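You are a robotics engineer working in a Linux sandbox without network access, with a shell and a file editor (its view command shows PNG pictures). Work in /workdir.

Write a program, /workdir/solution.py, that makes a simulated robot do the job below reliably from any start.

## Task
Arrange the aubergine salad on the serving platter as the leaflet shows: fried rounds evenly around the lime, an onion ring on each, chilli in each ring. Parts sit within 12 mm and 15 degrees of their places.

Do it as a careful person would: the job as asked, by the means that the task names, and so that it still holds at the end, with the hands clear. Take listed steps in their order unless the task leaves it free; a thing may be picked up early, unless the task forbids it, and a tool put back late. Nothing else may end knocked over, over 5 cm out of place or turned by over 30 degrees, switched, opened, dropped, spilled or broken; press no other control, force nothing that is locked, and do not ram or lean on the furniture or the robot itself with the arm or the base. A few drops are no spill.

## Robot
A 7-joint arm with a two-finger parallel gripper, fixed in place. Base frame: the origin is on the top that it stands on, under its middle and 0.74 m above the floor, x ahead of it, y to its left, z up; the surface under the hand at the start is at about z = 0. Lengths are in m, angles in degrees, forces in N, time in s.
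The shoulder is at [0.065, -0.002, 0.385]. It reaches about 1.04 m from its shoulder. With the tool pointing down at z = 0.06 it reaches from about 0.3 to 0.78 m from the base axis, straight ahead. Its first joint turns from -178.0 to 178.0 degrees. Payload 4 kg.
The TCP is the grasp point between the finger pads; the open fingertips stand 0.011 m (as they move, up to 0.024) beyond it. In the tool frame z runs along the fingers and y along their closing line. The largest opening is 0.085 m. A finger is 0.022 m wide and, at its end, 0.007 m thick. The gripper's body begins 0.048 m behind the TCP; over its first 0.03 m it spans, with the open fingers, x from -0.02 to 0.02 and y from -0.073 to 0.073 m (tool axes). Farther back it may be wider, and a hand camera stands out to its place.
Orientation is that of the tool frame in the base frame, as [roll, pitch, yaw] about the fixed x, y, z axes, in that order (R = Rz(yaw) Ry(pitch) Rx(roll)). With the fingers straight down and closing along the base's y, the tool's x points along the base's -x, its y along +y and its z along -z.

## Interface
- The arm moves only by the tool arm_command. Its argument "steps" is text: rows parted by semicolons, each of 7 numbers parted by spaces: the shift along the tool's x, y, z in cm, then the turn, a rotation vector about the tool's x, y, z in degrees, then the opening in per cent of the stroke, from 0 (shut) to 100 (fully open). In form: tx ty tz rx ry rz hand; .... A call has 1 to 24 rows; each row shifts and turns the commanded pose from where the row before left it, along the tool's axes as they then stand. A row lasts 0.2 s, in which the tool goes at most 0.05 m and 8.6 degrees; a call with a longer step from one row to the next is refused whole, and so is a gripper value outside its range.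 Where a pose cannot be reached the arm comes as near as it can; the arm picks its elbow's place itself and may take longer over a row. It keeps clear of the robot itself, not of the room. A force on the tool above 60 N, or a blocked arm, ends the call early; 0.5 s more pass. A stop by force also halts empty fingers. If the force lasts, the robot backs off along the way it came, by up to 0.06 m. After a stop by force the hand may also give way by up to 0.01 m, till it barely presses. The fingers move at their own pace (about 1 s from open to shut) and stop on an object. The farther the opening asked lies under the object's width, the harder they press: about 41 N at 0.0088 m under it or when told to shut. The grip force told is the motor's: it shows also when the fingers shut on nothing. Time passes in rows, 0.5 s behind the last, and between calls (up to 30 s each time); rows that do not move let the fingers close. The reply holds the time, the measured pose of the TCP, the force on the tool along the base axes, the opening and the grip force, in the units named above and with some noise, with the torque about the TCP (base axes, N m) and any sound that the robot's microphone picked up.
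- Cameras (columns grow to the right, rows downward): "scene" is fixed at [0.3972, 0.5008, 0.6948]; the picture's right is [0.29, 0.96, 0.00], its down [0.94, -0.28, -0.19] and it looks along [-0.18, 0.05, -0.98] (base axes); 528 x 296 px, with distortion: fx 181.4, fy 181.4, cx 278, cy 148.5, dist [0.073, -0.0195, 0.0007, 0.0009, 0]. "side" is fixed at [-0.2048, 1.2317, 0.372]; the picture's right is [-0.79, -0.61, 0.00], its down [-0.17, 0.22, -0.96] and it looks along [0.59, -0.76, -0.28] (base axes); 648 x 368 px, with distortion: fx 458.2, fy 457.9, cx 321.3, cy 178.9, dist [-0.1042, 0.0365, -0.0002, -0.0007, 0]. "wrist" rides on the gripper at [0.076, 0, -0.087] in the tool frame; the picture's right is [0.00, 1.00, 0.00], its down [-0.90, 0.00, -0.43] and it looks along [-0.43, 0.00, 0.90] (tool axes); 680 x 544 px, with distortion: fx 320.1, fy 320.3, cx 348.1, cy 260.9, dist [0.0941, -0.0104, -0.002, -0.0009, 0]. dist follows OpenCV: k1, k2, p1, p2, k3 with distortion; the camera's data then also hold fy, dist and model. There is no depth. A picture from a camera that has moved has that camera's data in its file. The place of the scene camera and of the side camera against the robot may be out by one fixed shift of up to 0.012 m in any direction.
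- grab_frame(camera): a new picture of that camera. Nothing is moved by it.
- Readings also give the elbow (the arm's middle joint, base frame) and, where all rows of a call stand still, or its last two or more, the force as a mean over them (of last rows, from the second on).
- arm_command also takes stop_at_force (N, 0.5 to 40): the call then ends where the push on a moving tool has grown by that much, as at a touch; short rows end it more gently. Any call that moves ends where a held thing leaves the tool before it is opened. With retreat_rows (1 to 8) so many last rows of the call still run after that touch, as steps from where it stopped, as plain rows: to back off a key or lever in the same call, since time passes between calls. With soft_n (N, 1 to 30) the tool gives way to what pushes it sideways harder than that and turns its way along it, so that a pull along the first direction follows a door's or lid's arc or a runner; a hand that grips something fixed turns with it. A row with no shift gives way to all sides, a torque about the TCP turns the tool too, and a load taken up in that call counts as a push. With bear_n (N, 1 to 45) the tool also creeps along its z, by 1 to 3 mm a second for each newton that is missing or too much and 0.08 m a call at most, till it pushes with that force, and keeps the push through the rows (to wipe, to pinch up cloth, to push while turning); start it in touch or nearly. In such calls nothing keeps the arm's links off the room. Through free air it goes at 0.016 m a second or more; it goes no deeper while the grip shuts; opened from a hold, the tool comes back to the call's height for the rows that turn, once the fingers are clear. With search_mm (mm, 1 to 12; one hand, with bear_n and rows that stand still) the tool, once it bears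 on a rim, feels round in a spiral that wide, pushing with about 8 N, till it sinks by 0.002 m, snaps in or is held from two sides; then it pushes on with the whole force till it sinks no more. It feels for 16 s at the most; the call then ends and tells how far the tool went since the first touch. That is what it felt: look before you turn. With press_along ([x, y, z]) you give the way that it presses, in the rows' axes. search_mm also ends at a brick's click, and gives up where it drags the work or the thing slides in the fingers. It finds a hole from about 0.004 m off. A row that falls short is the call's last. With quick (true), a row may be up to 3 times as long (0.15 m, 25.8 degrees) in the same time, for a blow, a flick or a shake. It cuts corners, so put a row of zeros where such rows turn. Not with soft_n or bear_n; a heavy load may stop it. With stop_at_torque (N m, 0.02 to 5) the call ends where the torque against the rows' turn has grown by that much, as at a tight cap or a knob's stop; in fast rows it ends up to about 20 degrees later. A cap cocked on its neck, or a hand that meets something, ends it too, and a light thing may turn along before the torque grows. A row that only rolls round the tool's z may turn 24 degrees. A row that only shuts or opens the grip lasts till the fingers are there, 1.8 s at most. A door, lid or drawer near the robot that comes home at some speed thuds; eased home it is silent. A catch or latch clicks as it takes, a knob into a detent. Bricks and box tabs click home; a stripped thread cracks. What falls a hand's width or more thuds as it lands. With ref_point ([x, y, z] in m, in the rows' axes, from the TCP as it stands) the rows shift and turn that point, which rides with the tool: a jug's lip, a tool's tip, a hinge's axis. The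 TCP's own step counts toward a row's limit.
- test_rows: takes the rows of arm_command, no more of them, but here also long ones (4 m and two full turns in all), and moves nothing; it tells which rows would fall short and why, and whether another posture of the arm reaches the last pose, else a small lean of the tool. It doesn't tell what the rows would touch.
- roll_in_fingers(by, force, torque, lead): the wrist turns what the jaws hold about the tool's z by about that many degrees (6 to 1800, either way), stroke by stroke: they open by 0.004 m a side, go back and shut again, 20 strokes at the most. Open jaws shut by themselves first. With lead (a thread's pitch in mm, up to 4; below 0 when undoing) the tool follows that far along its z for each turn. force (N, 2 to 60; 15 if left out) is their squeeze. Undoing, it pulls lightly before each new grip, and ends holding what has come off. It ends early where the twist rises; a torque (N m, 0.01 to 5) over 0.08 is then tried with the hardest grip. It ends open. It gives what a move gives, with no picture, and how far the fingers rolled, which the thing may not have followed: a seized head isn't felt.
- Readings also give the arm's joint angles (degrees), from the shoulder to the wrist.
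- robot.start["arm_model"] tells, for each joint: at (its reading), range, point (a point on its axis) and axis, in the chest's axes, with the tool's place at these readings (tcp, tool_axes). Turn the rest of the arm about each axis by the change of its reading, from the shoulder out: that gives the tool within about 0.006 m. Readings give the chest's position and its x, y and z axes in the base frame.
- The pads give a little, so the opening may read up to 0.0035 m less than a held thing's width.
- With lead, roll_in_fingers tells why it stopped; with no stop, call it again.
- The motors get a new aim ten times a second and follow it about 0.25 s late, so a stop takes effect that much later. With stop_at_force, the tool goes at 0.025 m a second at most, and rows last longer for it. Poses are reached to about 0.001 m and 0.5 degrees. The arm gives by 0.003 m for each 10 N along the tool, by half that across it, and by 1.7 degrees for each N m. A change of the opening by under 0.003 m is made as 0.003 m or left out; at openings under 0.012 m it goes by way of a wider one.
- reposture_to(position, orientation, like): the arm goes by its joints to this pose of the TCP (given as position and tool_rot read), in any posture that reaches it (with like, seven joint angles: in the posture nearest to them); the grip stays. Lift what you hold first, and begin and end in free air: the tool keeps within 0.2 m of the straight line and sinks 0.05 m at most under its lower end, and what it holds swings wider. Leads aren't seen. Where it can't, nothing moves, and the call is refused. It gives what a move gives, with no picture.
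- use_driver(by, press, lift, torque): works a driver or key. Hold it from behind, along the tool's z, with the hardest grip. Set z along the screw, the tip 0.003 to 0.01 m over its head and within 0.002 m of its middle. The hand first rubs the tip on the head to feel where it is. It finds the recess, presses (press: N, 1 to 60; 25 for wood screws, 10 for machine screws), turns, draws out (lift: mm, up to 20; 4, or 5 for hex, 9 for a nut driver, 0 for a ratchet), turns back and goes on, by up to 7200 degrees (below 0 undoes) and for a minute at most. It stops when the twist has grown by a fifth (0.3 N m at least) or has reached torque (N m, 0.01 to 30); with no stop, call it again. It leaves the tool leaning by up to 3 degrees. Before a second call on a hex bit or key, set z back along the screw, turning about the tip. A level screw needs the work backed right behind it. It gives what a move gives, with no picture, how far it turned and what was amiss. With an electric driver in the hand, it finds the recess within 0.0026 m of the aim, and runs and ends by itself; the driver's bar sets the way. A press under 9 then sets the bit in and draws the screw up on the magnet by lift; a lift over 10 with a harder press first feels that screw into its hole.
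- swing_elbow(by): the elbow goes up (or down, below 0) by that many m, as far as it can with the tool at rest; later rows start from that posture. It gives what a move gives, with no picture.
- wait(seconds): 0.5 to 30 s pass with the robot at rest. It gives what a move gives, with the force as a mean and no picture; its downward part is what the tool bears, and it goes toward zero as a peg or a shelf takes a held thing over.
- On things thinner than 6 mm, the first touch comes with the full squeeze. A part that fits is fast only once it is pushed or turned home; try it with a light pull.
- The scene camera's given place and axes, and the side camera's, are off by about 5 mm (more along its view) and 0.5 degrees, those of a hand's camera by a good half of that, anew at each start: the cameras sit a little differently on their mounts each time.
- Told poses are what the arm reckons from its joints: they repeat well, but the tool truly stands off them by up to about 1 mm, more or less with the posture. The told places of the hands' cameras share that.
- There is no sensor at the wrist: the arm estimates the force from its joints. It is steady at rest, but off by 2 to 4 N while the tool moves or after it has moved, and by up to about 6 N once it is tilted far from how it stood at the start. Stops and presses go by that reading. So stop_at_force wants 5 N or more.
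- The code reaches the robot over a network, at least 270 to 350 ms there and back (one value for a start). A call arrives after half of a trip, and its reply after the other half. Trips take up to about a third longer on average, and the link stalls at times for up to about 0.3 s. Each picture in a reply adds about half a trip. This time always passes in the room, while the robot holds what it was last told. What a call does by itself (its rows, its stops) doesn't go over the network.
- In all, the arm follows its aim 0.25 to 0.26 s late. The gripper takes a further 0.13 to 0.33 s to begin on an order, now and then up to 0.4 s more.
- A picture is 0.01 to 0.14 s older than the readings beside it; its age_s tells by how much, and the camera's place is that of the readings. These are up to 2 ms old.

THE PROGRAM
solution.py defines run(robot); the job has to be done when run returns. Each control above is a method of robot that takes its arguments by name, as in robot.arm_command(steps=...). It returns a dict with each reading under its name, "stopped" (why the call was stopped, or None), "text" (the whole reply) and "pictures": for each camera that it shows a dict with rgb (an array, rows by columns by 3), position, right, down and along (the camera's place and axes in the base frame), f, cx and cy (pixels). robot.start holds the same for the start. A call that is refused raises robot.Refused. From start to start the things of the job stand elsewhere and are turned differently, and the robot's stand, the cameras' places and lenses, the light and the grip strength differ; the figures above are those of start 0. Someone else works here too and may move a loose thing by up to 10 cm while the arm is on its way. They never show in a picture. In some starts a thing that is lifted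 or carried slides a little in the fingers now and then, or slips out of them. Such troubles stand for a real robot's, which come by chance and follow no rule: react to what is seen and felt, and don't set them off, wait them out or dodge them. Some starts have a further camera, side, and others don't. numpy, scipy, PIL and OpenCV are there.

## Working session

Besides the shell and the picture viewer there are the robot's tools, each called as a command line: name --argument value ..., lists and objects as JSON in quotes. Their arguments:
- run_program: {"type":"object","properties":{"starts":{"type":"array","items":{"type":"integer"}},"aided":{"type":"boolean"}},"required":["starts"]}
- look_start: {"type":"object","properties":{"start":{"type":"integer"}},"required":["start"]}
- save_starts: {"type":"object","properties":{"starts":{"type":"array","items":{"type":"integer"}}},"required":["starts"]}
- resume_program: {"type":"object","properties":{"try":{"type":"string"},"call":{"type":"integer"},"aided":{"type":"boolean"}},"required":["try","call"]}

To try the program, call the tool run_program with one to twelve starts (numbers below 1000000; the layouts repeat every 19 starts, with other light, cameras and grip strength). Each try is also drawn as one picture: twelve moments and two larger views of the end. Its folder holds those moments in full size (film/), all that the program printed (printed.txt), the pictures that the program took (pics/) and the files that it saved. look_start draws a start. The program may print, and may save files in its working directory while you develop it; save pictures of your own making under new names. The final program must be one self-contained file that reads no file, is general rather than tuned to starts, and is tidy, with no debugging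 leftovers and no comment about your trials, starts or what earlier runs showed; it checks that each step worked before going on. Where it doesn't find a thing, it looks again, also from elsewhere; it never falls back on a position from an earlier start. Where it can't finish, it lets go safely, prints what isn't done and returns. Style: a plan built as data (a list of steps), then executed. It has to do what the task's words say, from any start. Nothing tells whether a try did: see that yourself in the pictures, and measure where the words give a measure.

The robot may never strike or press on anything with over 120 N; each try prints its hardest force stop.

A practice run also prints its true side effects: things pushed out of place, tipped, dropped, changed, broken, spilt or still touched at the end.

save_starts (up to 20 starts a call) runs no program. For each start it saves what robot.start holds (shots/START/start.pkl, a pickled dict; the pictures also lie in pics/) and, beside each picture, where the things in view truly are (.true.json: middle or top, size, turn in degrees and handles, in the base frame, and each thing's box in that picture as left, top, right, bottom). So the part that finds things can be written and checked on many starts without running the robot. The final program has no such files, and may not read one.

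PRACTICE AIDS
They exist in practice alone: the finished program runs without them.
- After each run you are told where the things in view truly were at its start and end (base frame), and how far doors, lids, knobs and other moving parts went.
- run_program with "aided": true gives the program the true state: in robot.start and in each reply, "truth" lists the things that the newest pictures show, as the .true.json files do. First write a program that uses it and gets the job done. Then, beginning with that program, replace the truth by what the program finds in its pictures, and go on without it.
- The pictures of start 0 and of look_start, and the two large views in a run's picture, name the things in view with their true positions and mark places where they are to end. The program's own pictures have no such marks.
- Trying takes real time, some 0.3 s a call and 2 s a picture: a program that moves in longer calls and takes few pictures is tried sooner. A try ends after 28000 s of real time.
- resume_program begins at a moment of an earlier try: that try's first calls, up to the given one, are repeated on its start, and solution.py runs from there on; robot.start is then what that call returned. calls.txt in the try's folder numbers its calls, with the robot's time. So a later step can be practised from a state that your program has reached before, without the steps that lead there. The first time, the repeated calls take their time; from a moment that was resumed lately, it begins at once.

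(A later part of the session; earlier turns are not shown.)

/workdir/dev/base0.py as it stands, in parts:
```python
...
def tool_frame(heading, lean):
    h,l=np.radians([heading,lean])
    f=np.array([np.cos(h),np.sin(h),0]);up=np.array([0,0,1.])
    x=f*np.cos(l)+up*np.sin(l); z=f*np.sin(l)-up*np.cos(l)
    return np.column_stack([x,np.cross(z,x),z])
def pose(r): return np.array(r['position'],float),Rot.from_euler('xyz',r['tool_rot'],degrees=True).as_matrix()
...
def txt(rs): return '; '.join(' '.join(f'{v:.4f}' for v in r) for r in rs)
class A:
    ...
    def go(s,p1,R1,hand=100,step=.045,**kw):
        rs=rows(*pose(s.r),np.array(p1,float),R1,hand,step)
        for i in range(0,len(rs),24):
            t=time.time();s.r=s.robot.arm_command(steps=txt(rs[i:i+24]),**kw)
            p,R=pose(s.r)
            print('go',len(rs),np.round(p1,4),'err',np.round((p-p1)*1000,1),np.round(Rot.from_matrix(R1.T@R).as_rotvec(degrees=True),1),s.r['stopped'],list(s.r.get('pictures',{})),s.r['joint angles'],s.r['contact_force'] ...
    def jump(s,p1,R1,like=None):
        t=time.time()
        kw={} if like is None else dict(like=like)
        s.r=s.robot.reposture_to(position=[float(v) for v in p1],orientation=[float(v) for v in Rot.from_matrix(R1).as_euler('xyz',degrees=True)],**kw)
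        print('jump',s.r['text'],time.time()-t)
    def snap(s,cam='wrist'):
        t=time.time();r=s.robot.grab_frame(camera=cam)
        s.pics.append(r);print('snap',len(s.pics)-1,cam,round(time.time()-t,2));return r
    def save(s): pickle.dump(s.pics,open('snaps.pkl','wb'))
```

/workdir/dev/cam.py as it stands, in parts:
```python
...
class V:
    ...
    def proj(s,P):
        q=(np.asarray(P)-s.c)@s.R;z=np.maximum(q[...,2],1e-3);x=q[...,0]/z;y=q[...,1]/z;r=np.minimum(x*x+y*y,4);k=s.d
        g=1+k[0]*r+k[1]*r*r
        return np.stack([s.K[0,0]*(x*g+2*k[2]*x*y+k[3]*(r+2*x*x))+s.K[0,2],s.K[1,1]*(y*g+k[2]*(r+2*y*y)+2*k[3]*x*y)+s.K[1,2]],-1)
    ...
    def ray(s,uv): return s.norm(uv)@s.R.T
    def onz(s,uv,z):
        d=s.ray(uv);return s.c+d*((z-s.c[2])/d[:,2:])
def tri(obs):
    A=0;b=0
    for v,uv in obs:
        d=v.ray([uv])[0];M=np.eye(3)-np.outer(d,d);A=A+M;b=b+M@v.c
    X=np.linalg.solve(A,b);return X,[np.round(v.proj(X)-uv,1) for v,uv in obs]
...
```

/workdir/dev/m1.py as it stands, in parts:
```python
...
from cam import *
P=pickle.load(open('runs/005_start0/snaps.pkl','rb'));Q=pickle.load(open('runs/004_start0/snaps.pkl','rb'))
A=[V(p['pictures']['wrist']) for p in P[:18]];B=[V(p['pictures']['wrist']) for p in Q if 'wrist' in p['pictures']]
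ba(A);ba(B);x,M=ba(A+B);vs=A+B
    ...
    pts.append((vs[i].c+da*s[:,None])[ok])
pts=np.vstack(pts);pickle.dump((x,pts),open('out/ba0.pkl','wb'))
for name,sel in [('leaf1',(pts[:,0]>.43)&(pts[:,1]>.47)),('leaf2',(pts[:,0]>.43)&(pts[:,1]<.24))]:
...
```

View /workdir/out/a.png

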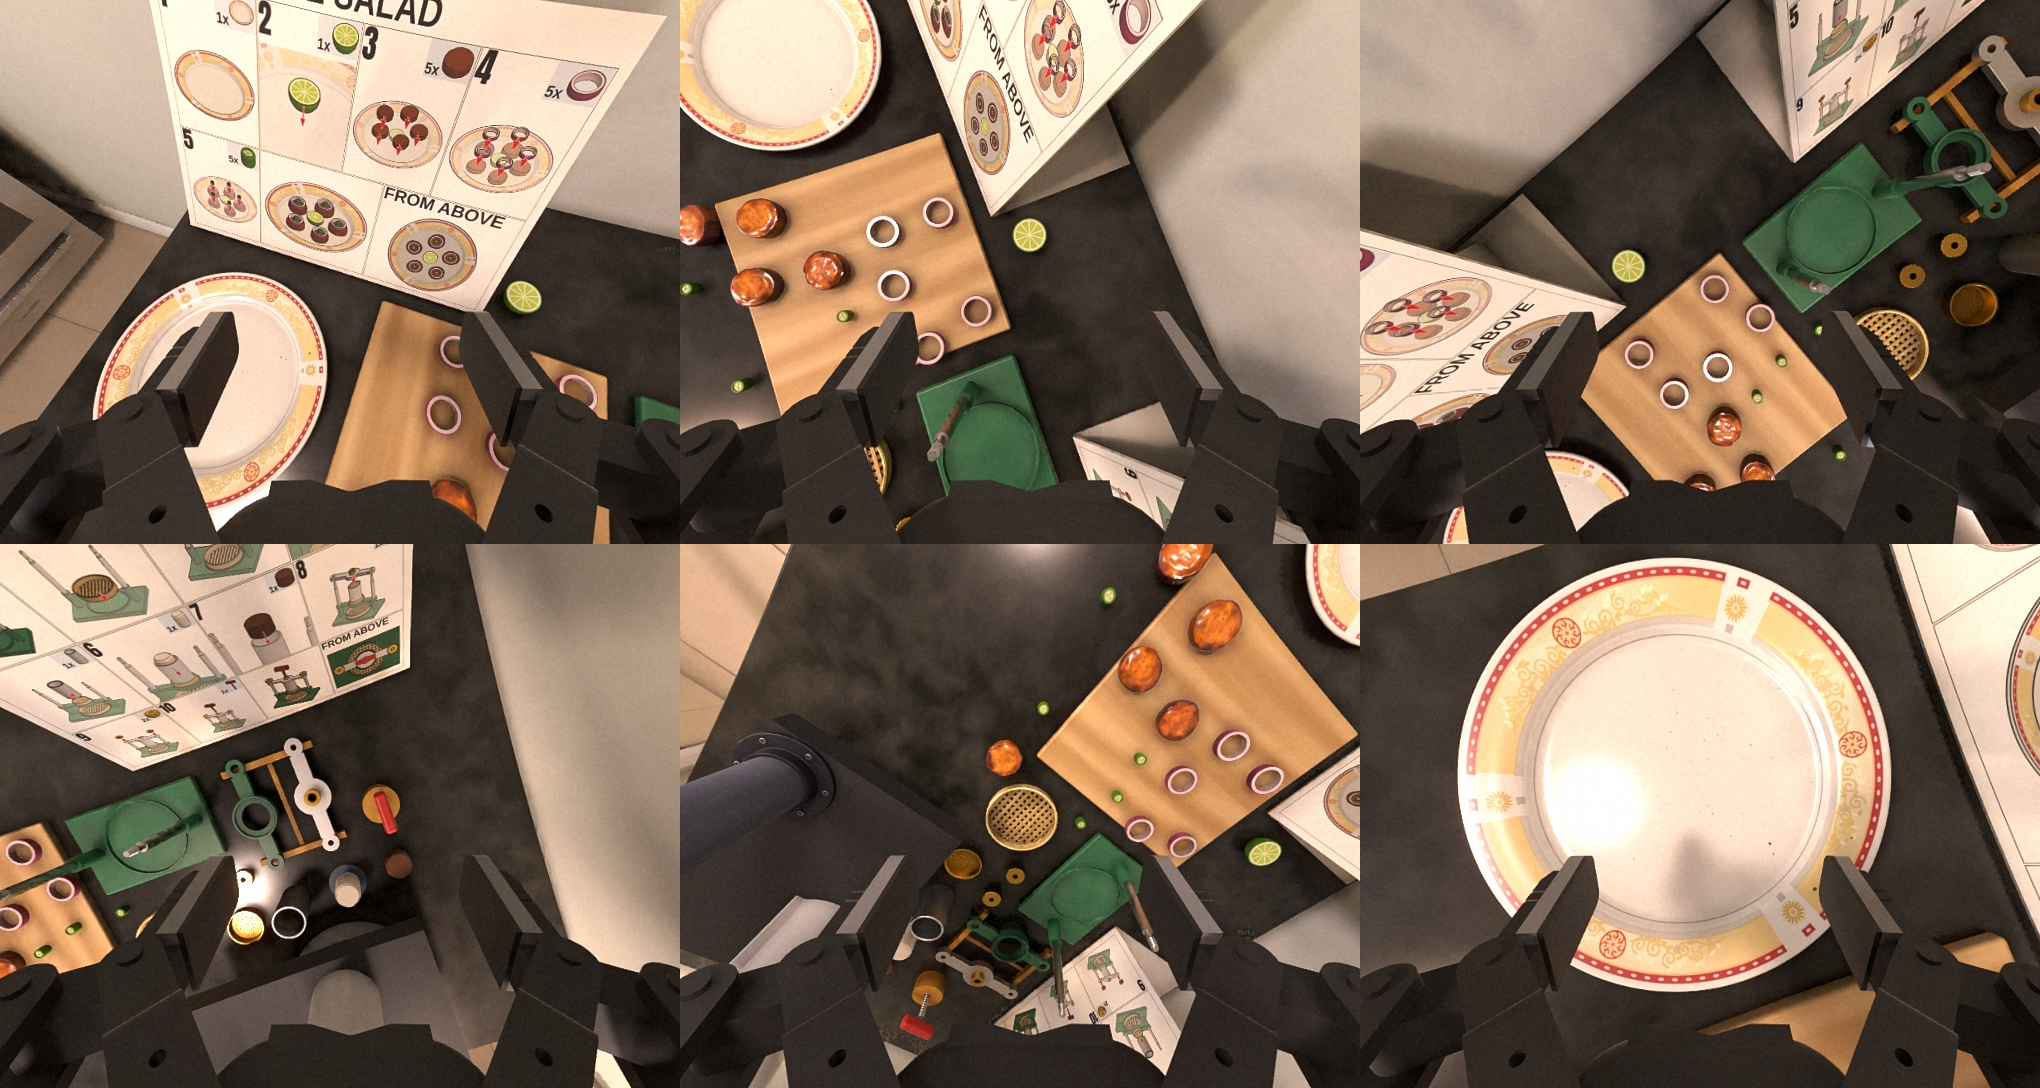

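```bash
cd /workdir; cat > dev/m2.py <<'E'
import sys;sys.path.insert(0,'dev')
from cam import *
np.set_printoptions(precision=4,suppress=True,linewidth=200)
P=pickle.load(open('runs/005_start0/snaps.pkl','rb'));x,_=pickle.load(open('out/ba0.pkl','rb'))
v=[V(p['pictures']['wrist'],x) for p in P[:18]]
def T(n,*o):
    X,e=tri([(v[i],np.array([a,b],float)) for i,a,b in o]);print(n,X,np.abs(e).max())
T('L1 br',(1,486,312),(8,311,213),(9,266,306),(7,257,275))
T('L1 back',(8,450,163),(9,162,196),(7,264,149))
T('L2 bl',(9,434,161),(8,393,437),(7,466,272),(10,286,191),(11,132,226))
T('L2 br',(10,594,187),(11,409,123))
T('postA',(8,253,458),(9,467,291),(10,157,275),(12,373,66),(13,475,404),(7,432,347))
T('postB',(9,627,170),(10,321,271),(11,128,310),(12,529,164),(13,382,470))
T('board nr',(13,357,211),(12,257,209),(14,314,195))
T('board fr',(8,331,329),(9,360,253),(7,361,292))
T('board fl',(8,260,133),(1,383,301),(7,159,293))
T('plinth',(12,325,279),(13,282,299),(14,206,153))
T('handle',(10,541,320),(11,386,268),(12,617,305),(13,237,484))
T('tube',(10,392,396),(11,289,378),(12,449,301),(13,247,384))
T('plunger',(10,455,388),(11,348,351),(12,494,313))
T('pbase',(10,205,214),(9,383,243),(8,333,355),(12,380,4))
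T('bar',(10,452,222),(11,293,202),(12,614,177),(9,633,48))
print('board nl',v[8].onz([[36,203]],.012))
print('pbase',v[10].onz([[205,214],[339,214],[341,300],[203,300]],.01))
print('basket',v[12].onz([[326,211],[289,211],[363,211]],.014),v[14].onz([[240,202]],.014))
print('L1 bl',v[1].onz([[190,224]],0.003))
d=v[1].ray([[667,16]])[0];t=(.437+.58*v[1].c[2]-v[1].c[0])/(d[0]-.58*d[2]);print('L1 tr',v[1].c+t*d)
print('wall',v[7].onz([[360,146]],0),v[11].onz([[467,0],[552,400]],0),'table edges',v[16].onz([[0,52],[180,0]],0),v[13].onz([[113,0],[20,215]],0))
print('plinth far',v[13].onz([[97,172],[105,228]],.12),v[12].onz([[288,390],[255,395]],.12), v[11].onz([[426,388],[188,452]],.12))
print('nuts,cup',v[10].onz([[304,333],[345,333],[327,383]],.01))
# gripper from the side camera
for i in (18,22,28):
    s=V(P[i]['pictures']['side']);w=V(P[i+1]['pictures']['wrist'])
    Rc=np.array([[0,1,0],[-.9025,0,-.4307],[-.4307,0,.9025]]).T;R=w.R0@Rc.T;p=w.c0-R@np.array([.0768,0,-.087])
    a,b=np.meshgrid(np.arange(-.12,.12,.0004),np.arange(-.25,.04,.0004))
    Q=p+b[...,None]*R[:,2]+a[...,None]*R[:,0 if i==28 else 1]
    uv=s.proj(Q).astype('f4');im=cv2.remap(s.rgb[...,::-1].copy(),uv[...,0],uv[...,1],cv2.INTER_CUBIC)
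    im=(255*(im/255)**.7).astype('u1')
    for k in range(0,600,50): im[:,k]=im[:,k]*.5+(0,120,120);cv2.putText(im,str(int(k*.4-120)),(k,12),0,.4,(255,0,0))
    for k in range(25,725,50): im[k]=im[k]*.5+(0,120,120);cv2.putText(im,str(int(k*.4-250)),(0,k),0,.4,(255,0,0))
    globals()['im%d'%i]=im; print(R.T@(s.c-p))
cv2.imwrite('out/b.png',np.hstack([im18,im22,im28]))
E
python3 dev/m2.py
```

```text
L1 br [0.4427 0.4713 0.0177] 2.9
L1 back [0.6301 0.4744 0.012 ] 1.8
L2 bl [0.4456 0.1872 0.0057] 1.7
L2 br [ 0.4451 -0.232   0.0109] 0.4
postA [0.3478 0.2815 0.1619] 2.6
postB [0.3491 0.1306 0.1606] 3.3
board nr [0.1402 0.3315 0.0078] 0.5
board fr [0.4176 0.3318 0.0086] 1.2
board fl [0.4179 0.5958 0.0085] 0.7
plinth [0.1234 0.2129 0.0813] 9.8
handle [ 0.2797 -0.1342  0.0799] 0.8
tube [0.1748 0.0443 0.0683] 0.9
plunger [ 0.1763 -0.0435  0.0455] 2.9
pbase [0.4098 0.3003 0.0098] 1.3
bar [ 0.4008 -0.0432  0.0246] 2.1
board nl [[0.1438 0.5946 0.012 ]]
pbase [[0.4109 0.2996 0.01  ]
 [0.4122 0.1133 0.01  ]
 [0.2878 0.1109 0.01  ]
 [0.2891 0.308  0.01  ]]
basket [[0.1872 0.2476 0.014 ]
 [0.1618 0.2918 0.014 ]
 [0.2127 0.2029 0.014 ]] [[0.1801 0.2462 0.014 ]]
L1 bl [[0.4372 0.8959 0.003 ]]
L1 tr [0.5908 0.4752 0.2653]
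wall [[0.643  0.3313 0.    ]] [[ 0.5564 -0.3448  0.    ]
 [-0.035  -0.317  -0.    ]] table edges [[0.1257 0.918  0.    ]
 [0.2368 0.9167 0.    ]] [[-0.1772  0.3331  0.    ]
 [-0.1749  0.0486  0.    ]]
plinth far [[-0.0782  0.2342  0.12  ]
 [-0.0532  0.1883  0.12  ]] [[-0.0326  0.1827  0.12  ]
 [-0.0622  0.2184  0.12  ]] [[ 0.1296 -0.1298  0.12  ]
 [ 0.1541  0.1749  0.12  ]]
nuts,cup [[0.2389 0.1653 0.01  ]
 [0.2386 0.1051 0.01  ]
 [0.1633 0.1318 0.01  ]]
[ 0.6198  0.019  -0.1945]
[ 0.6135  0.0253 -0.2041]
[-0.1542 -0.5838 -0.2237]
```

View /workdir/out/b.png

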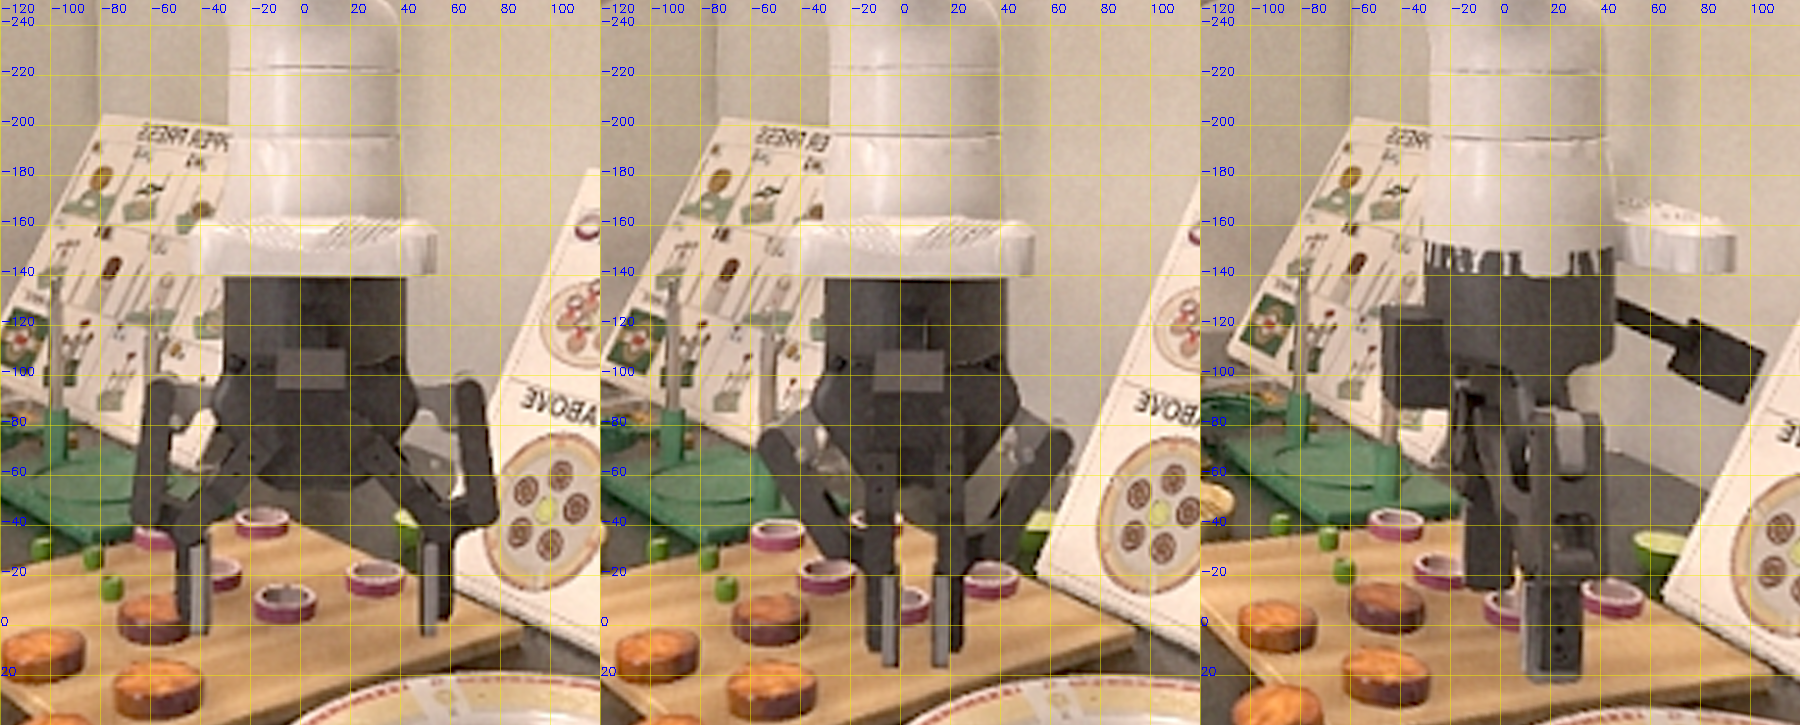

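```bash
cd /workdir; cat >> dev/base0.py <<'E'
    def still(s,hand,n=3):
        s.r=s.robot.arm_command(steps=txt([[0]*6+[hand]]*n))
        print('still',round(hand*.85,1),s.r['position'],s.r['tool_rot'],s.r['stopped'],s.r['contact_force'],'w',s.r['grip_width'],'F',s.r['finger_force'],s.r.get('sound'),'t',s.r['time_s'])
def tip(w): return .0245-.05715*(1-np.sqrt(1-((w/2-.005)/.05715)**2))
def pct(w): return w/.085*100
E
cat dev/base0.py > solution.py; cat >> solution.py <<'E'
def run(robot):
    a=A(robot)
    a.jump([.25,.40,.36],tool_frame(60,10),like=[60,20,0,90,0,65,0])
    R=tool_frame(90,0)
    a.go([0.02,.55,.06],R);a.still(100,1);a.still(100,1);a.still(100,1)
    for w in (.085,.046,.014):
        a.go([0.02,.55,tip(w)+.004],R,pct(w));a.still(pct(w),5)
        for k in range(8):
            a.r=robot.arm_command(steps=txt([[0,0,.1,0,0,0,pct(w)]]+[[0]*6+[pct(w)]]*3));print(w,round(tip(w),4),a.r['position'],a.r['contact_force'])
        a.go([0.02,.55,.04],R,pct(w))
    def tcp(c,R,w,low):
        corner=R@np.array([-.011,0,tip(w)])
        p=np.array([c[0],c[1],low])-corner
        return p-R[:,0]*[1,1,0]*.003
    for name,c,base,W,dst,floor,grab in [('round',[.239,.473],.012,.046,[.27,.749-.056],.008,.002),('ring',[.315,.495],.012,.0375,[.27,.749-.056],.023,.002),('chilli',[.242,.414],.012,.0135,[.27,.749-.056],.026,.007),('lime',[.481,.43],0,.042,[.27,.749],.008,.006)]:
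        print('=====',name)
        R=tool_frame(70 if name!='lime' else -5,25);w=W+.012
        p=tcp(c,R,W,base+grab)
        a.go([*a.r['position'][:2],.14],pose(a.r)[1],pct(w))
        a.go(p+[0,0,.18 if name=='lime' else .08],R,pct(w));a.still(pct(w));a.snap()
        a.go(p,R,pct(w),step=.02);a.still(pct(w));a.snap()
        for d in (.006,.003,0,-.003):
            a.still(pct(W+d),5)
        a.snap()
        g=pct(W-.003)
        a.go(p+[0,0,.18 if name=='lime' else .08],R,g,step=.02);a.snap()
        R=tool_frame(75,25);p=tcp(dst,R,W,floor+grab)
        if name=='lime': a.go([.3,.5,.2],R,g)
        a.go(p+[0,0,.05],R,g);a.snap()
        a.go(p+[0,0,.003],R,g,step=.015);a.still(g)
        for k in range(3 if name=='chilli' else 10):
            a.r=robot.arm_command(steps=txt([[*(R.T@[0,0,-.1]),0,0,0,g]]+[[0]*6+[g]]*3));print(round(a.r['position'][2]-p[2]+floor,4),a.r['contact_force'],a.r['finger_force'])
            if a.r['contact_force'][2]>3.5:break
        a.snap()
        a.still(pct(W+.006),5);r=a.snap()
        a.go(p+[0,0,.08],R,pct(W+.006),step=.02);r=a.snap()
        print([(t['name'][:8],t['centre'],t['size'],t['tilt'],t['foot_top_z']) for t in r['truth'] if t['centre'][1]>.62])
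    a.save()
E
```

```text
(no output)
```

run_program --starts '[0]' --aided true

```text
start 0: the program ran to its end; ended at 242 s after 158 calls; force stops 0; side effects: none; picture: runs/006_start0/film.png
truly, at the start (base frame, m): serving platter middle [0.27, 0.749, 0.011], turned -85.0 degrees; lime half middle [0.481, 0.43, 0.011], turned -180.0 degrees; fried aubergine round middle [0.118, 0.574, 0.013], turned -178.0 degrees; red onion ring middle [0.388, 0.365, 0.017], turned 69.0 degrees; green chilli piece middle [0.086, 0.507, 0.007], turned -174.0 degrees; fried aubergine round middle [0.239, 0.473, 0.019], turned 36.0 degrees; red onion ring middle [0.315, 0.495, 0.017], turned 0.0 degrees; green chilli piece middle [0.259, 0.359, 0.019], turned 126.0 degrees; fried aubergine round middle [0.19, 0.556, 0.019], turned -24.0 degrees; red onion ring middle [0.385, 0.495, 0.017], turned 0.0 degrees; green chilli piece middle [0.242, 0.414, 0.019], turned -77.0 degrees; fried aubergine round middle [0.162, 0.481, 0.019], turned -71.0 degrees; red onion ring middle [0.321, 0.344, 0.017], turned 154.0 degrees; green chilli piece middle [0.108, 0.38, 0.007], turned -104.0 degrees; fried aubergine round middle [0.11, 0.299, 0.007], turned -178.0 degrees; red onion ring middle [0.306, 0.428, 0.017], turned 105.0 degrees
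truly, at the end (base frame, m): serving platter middle [0.27, 0.749, 0.011], turned -85.0 degrees; lime half middle [0.271, 0.748, 0.017], turned -99.0 degrees; fried aubergine round middle [0.118, 0.574, 0.013], turned -178.0 degrees; red onion ring middle [0.388, 0.365, 0.017], turned 69.0 degrees; green chilli piece middle [0.086, 0.507, 0.007], turned -174.0 degrees; fried aubergine round middle [0.272, 0.693, 0.013], turned 40.0 degrees; red onion ring middle [0.27, 0.693, 0.026], turned 3.0 degrees; green chilli piece middle [0.259, 0.359, 0.019], turned 126.0 degrees; fried aubergine round middle [0.19, 0.556, 0.019], turned -24.0 degrees; red onion ring middle [0.385, 0.495, 0.017], turned 0.0 degrees; green chilli piece middle [0.271, 0.692, 0.027], turned -65.0 degrees; fried aubergine round middle [0.162, 0.481, 0.019], turned -71.0 degrees; red onion ring middle [0.321, 0.344, 0.017], turned 154.0 degrees; green chilli piece middle [0.108, 0.38, 0.007], turned -104.0 degrees; fried aubergine round middle [0.11, 0.299, 0.007], turned -178.0 degrees; red onion ring middle [0.306, 0.428, 0.017], turned 105.0 degrees
ne t 197.5
snap 24 wrist 1.51
go 10 [0.4789 0.4302 0.0308] err [ 0.2  0.7 -0.5] [ 0.3  0.3 -0. ] None [] [70.9, 63.8, 24.0, 89.3, 5.2, 18.4, -71.6] [-2.0, -1.5, 3.5] 0.0544 0.0 t 200.7 2.17
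still 54.0 [0.4794, 0.4309, 0.0304] [-179.8, -25.2, -5.0] None [-1.6, -1.4, 2.1] w 0.0544 F 0.0 None t 202.2
snap 25 wrist 1.57
still 48.0 [0.4793, 0.4311, 0.0307] [-179.7, -25.3, -5.5] None [-1.4, -0.8, 1.7] w 0.0483 F 0.7 None t 204.7
still 45.0 [0.479, 0.4313, 0.0302] [-179.6, -25.3, -5.4] None [-1.2, -0.8, 1.2] w 0.0451 F 0.0 None t 206.5
still 42.0 [0.4789, 0.4314, 0.0302] [-179.6, -25.3, -5.4] None [-0.8, -0.5, 1.2] w 0.0424 F 0.0 None t 208.3
still 39.0 [0.4789, 0.4314, 0.0304] [-179.6, -25.3, -5.4] None [-0.7, -0.4, 1.7] w 0.0407 F 3.6 None t 210.1
snap 26 wrist 1.53
go 10 [0.4789 0.4302 0.2108] err [ 0.3 -0.3 -0.4] [ 0.  -0.3  0.2] None [] [71.0, 44.4, 24.5, 87.5, 7.0, 38.1, -65.0] [-0.9, -0.6, -0.2] 0.0407 3.4 t 213.4 3.18
snap 27 wrist 1.85
go 11 [0.3 0.5 0.2] err [ 0.  -0.2  0.1] [ 0.2 -0.1 -0.5] None [] [46.6, 36.6, -20.6, 107.9, 24.8, 14.2, -8.1] [-0.3, 0.1, -1.3] 0.0407 3.2 t 217.2 2.98
go 7 [0.2694 0.7469 0.0888] err [ 0.9 -0.1 -1.8] [-0.2 -0.4 -0.1] None [] [67.9, 68.6, -15.6, 56.8, 24.2, 32.5, -13.3] [0.2, -1.6, -0.6] 0.0407 3.5 t 219.5 1.88
snap 28 wrist 1.47
go 4 [0.2694 0.7469 0.0418] err [0.6 0.3 0.3] [-0.2  0.3 -0.1] None [] [68.5, 72.5, -13.9, 56.9, 24.7, 27.5, -14.4] [-1.0, -0.5, -0.6] 0.0407 3.4 t 221.6 1.66
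still 39.0 [0.2702, 0.747, 0.0421] [179.8, -25.3, 75.1] None [-0.9, -0.5, -0.6] w 0.0407 F 4.2 None t 223.0
0.0104 [-1.0, -0.3, -0.5] 4.0
0.0091 [-1.2, -0.6, -0.6] 3.8
0.008 [-1.1, -0.8, -0.6] 3.3
0.007 [-0.9, -0.6, -0.7] 3.4
0.0065 [-1.2, -0.2, 0.3] 3.8
0.0065 [-1.1, -0.8, 1.9] 3.9
0.0064 [-1.4, -1.3, 3.2] 4.0
0.0061 [-1.5, -1.8, 4.0] 3.9
snap 29 wrist 1.61
still 48.0 [0.2705, 0.748, 0.037] [179.8, -25.2, 75.1] None [-0.8, -0.9, -0.4] w 0.0483 F 0.1 None t 238.9
snap 30 wrist 1.69
go 5 [0.2694 0.7469 0.1188] err [-0.5 -1.5 -3.4] [0.3 0.2 0.2] None [] [67.4, 65.6, -16.0, 58.4, 23.2, 33.2, -12.9] [-0.5, -1.3, -1.2] 0.0483 0.1 t 241.3 1.02
snap 31 wrist 1.27
[('serving ', [0.27, 0.749, 0.011], [0.252, 0.252, 0.021], 0, [0.0, 0.021]), ('lime hal', [0.271, 0.748, 0.017], [0.042, 0.042, 0.021], 0, [0.006, 0.027]), ('fried au', [0.272, 0.693, 0.013], [0.046, 0.046, 0.015], 0, [0.006, 0.021]), ('red onio', [0.27, 0.693, 0.026], [0.038, 0.037, 0.01], 0, [0.021, 0.031]), ('green ch', [0.271, 0.692, 0.027], [0.014, 0.013, 0.013], 0, [0.021, 0.034])]
```

```bash
cd /workdir; grep -v "^snap" runs/006_start0/printed.txt | sed -n '12,135p' | grep -v "^go" | sed -E 's/\[-?1[78][0-9.]+, [-0-9.]+, [-0-9.]+\] None//' | cut -c1-110; python3 -c "
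import cv2,numpy as np,pickle
P=pickle.load(open('runs/006_start0/snaps.pkl','rb'))
ims=[P[8*k+i]['pictures']['wrist']['rgb'][100:420,140:540,::-1] for k in range(4) for i in (0,1,4,5,7)]
cv2.imwrite('out/a.png',np.vstack([np.hstack(ims[i:i+5]) for i in range(0,20,5)]))"
```

```text
still 85.0 [0.0194, 0.5509, 0.0604]  [0.5, -1.0, -0.6] w 0.0853 F 0.0 None t 10.7
still 85.0 [0.0194, 0.5509, 0.0603]  [0.4, -0.9, -0.5] w 0.0853 F 0.1 None t 11.7
still 85.0 [0.0194, 0.5509, 0.0603]  [0.5, -1.1, -0.5] w 0.0853 F 0.1 None t 12.8
still 85.0 [0.0202, 0.5498, 0.0144]  [0.1, -0.9, 1.4] w 0.0853 F 0.1 None t 16.0
0.085 0.0105 [0.0204, 0.5498, 0.0132] [0.0, -0.9, 1.4]
0.085 0.0105 [0.0205, 0.5499, 0.0123] [0.1, -0.7, 1.4]
0.085 0.0105 [0.0205, 0.5501, 0.0118] [0.1, -0.6, 2.7]
0.085 0.0105 [0.0205, 0.5501, 0.0118] [0.0, -1.3, 4.0]
0.085 0.0105 [0.0205, 0.5501, 0.0118] [0.1, -2.2, 5.9]
0.085 0.0105 [0.0204, 0.5501, 0.0118] [0.1, -3.0, 7.6]
0.085 0.0105 [0.0204, 0.5501, 0.0118] [0.3, -3.8, 9.5]
0.085 0.0105 [0.0204, 0.5501, 0.0118] [0.4, -4.4, 11.5]
still 46.0 [0.0201, 0.5499, 0.0248]  [0.0, -1.3, -0.1] w 0.0464 F 0.0 None t 34.8
0.046 0.0216 [0.02, 0.5499, 0.0237] [-0.2, -1.2, -0.2]
0.046 0.0216 [0.0201, 0.5499, 0.0229] [-0.2, -0.8, -0.1]
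0.046 0.0216 [0.02, 0.55, 0.0229] [-0.1, -1.3, 2.4]
0.046 0.0216 [0.02, 0.55, 0.0229] [0.0, -2.4, 4.6]
0.046 0.0216 [0.02, 0.55, 0.0229] [0.2, -3.0, 6.3]
0.046 0.0216 [0.02, 0.55, 0.0228] [0.0, -3.8, 8.4]
0.046 0.0216 [0.0199, 0.55, 0.0228] [0.2, -4.6, 10.2]
0.046 0.0216 [0.0199, 0.55, 0.0228] [0.1, -5.5, 12.1]
still 14.0 [0.0204, 0.5505, 0.0293]  [0.4, -1.4, -0.4] w 0.0145 F 0.1 None t 52.2
0.014 0.0245 [0.0202, 0.5506, 0.0279] [-0.1, -1.4, -0.4]
0.014 0.0245 [0.0204, 0.5507, 0.027] [0.0, -1.3, -0.2]
0.014 0.0245 [0.0205, 0.5507, 0.0261] [-0.2, -0.9, -0.3]
0.014 0.0245 [0.0205, 0.5508, 0.0256] [-0.3, -1.0, 0.8]
0.014 0.0245 [0.0205, 0.5508, 0.0256] [-0.4, -1.5, 2.0]
0.014 0.0245 [0.0205, 0.5508, 0.0256] [-0.2, -2.4, 4.0]
0.014 0.0245 [0.0205, 0.5508, 0.0256] [-0.2, -3.2, 5.9]
0.014 0.0245 [0.0205, 0.5508, 0.0256] [-0.1, -3.9, 7.8]
===== round
still 58.0 [0.2392, 0.4709, 0.1175]  [-0.7, -0.2, -0.1] w 0.0584 F 0.1 None t 71.7
still 58.0 [0.2379, 0.4715, 0.0375]  [-0.2, -0.5, -0.3] w 0.0584 F 0.0 None t 75.2
still 52.0 [0.2379, 0.4714, 0.0375]  [-0.3, -0.5, -0.3] w 0.0525 F 0.0 None t 77.7
still 49.0 [0.2379, 0.4714, 0.0375]  [-0.3, -0.6, -0.3] w 0.0496 F 0.2 None t 79.5
still 46.0 [0.2379, 0.4714, 0.0375]  [-0.3, -0.4, -0.2] w 0.0464 F 0.0 None t 81.4
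still 43.0 [0.2378, 0.4714, 0.0376]  [-0.5, -0.4, 0.2] w 0.0447 F 4.1 None t 83.2
still 43.0 [0.2702, 0.6912, 0.0381]  [0.7, -1.1, 0.1] w 0.0447 F 4.8 None t 91.7
0.0108 [0.6, -1.0, 0.1] 4.6
0.0096 [0.7, -1.2, 0.4] 4.4
0.0086 [0.7, -1.2, 0.6] 4.8
0.0087 [0.6, -1.1, 0.6] 4.8
0.0073 [0.5, -1.1, 0.5] 4.0
0.0064 [0.6, -1.1, 0.5] 4.2
0.006 [0.8, -0.8, 2.0] 4.5
0.006 [0.4, -2.2, 4.5] 4.4
still 52.0 [0.2695, 0.6919, 0.0307]  [0.6, -1.1, 1.1] w 0.0517 F 1.0 None t 107.4
[('serving ', [0.27, 0.749, 0.011], [0.252, 0.252, 0.021], 0, [0.0, 0.021]), ('fried au', [0.272, 0.693, 0.013
===== ring
still 49.5 [0.3131, 0.4925, 0.1184]  [-1.1, -0.1, -1.0] w 0.0487 F 0.0 None t 115.0
still 49.5 [0.3147, 0.4935, 0.0397]  [-0.1, -0.3, 0.5] w 0.0487 F 0.0 None t 118.5
still 43.5 [0.3148, 0.4934, 0.0396]  [-0.5, -0.3, 0.6] w 0.0437 F 0.0 None t 121.2
still 40.5 [0.3146, 0.4931, 0.0394]  [-0.6, -0.8, 0.4] w 0.0407 F 0.1 None t 123.1
still 37.5 [0.3146, 0.4931, 0.0393]  [-0.6, -0.7, 0.4] w 0.0376 F 0.1 None t 124.9
still 34.5 [0.3146, 0.4931, 0.0395]  [-0.6, -0.8, 0.7] w 0.0359 F 3.7 None t 126.7
still 34.5 [0.2687, 0.691, 0.0525]  [-1.0, -1.2, -0.6] w 0.0359 F 3.9 None t 136.2
0.024 [-1.2, -1.3, -0.7] 3.4
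0.0231 [-1.0, -1.3, -0.9] 3.7
0.0232 [-1.1, -1.5, -0.8] 3.5
0.0221 [-1.2, -1.3, -0.6] 4.4
0.0212 [-1.3, -1.4, 1.2] 3.8
0.0211 [-1.3, -1.1, 1.8] 4.0
0.0206 [-1.5, -1.7, 3.0] 3.6
0.02 [-1.6, -2.4, 4.1] 4.1
still 43.5 [0.2688, 0.6912, 0.0475]  [-0.9, -1.4, -0.8] w 0.0437 F 0.0 None t 152.3
[('serving ', [0.27, 0.749, 0.011], [0.252, 0.252, 0.021], 0, [0.0, 0.021]), ('fried au', [0.272, 0.693, 0.013
===== chilli
still 25.5 [0.2415, 0.4109, 0.1264]  [-1.1, 0.0, -0.2] w 0.0256 F 0.1 None t 160.2
still 25.5 [0.2411, 0.4112, 0.0458]  [-0.6, -0.6, -0.2] w 0.0256 F 0.1 None t 163.9
still 19.5 [0.241, 0.4112, 0.0458]  [-0.7, -0.6, -0.2] w 0.0195 F 0.0 None t 166.8
still 16.5 [0.2411, 0.4112, 0.0458]  [-0.4, -0.6, -0.2] w 0.0164 F 0.0 None t 168.6
still 13.5 [0.2411, 0.4112, 0.0458]  [-0.4, -0.6, -0.2] w 0.0137 F 0.0 None t 170.5
still 10.5 [0.2411, 0.4112, 0.0458]  [-0.5, -0.5, 0.0] w 0.0128 F 7.1 None t 172.3
still 10.5 [0.2689, 0.6896, 0.0633]  [-0.1, 0.1, -0.6] w 0.0128 F 7.5 None t 181.2
0.0282 [0.0, 0.1, -0.4] 6.8
0.027 [0.1, 0.1, -0.7] 7.8
0.0261 [0.3, -0.1, -0.5] 6.9
still 19.5 [0.2691, 0.6896, 0.0599]  [0.3, 0.0, -0.5] w 0.0191 F 0.0 None t 188.8
[('serving ', [0.27, 0.749, 0.011], [0.252, 0.252, 0.021], 0, [0.0, 0.021]), ('fried au', [0.272, 0.693, 0.013
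===== lime
still 54.0 [0.4785, 0.4301, 0.2124]  [-0.3, -0.8, 0.8] w 0.0544 F 0.1 None t 197.5
still 54.0 [0.4794, 0.4309, 0.0304]  [-1.6, -1.4, 2.1] w 0.0544 F 0.0 None t 202.2
still 48.0 [0.4793, 0.4311, 0.0307]  [-1.4, -0.8, 1.7] w 0.0483 F 0.7 None t 204.7
still 45.0 [0.479, 0.4313, 0.0302]  [-1.2, -0.8, 1.2] w 0.0451 F 0.0 None t 206.5
still 42.0 [0.4789, 0.4314, 0.0302]  [-0.8, -0.5, 1.2] w 0.0424 F 0.0 None t 208.3
still 39.0 [0.4789, 0.4314, 0.0304]  [-0.7, -0.4, 1.7] w 0.0407 F 3.6 None t 210.1
still 39.0 [0.2702, 0.747, 0.0421]  [-0.9, -0.5, -0.6] w 0.0407 F 4.2 None t 223.0
0.0104 [-1.0, -0.3, -0.5] 4.0
0.0091 [-1.2, -0.6, -0.6] 3.8
```

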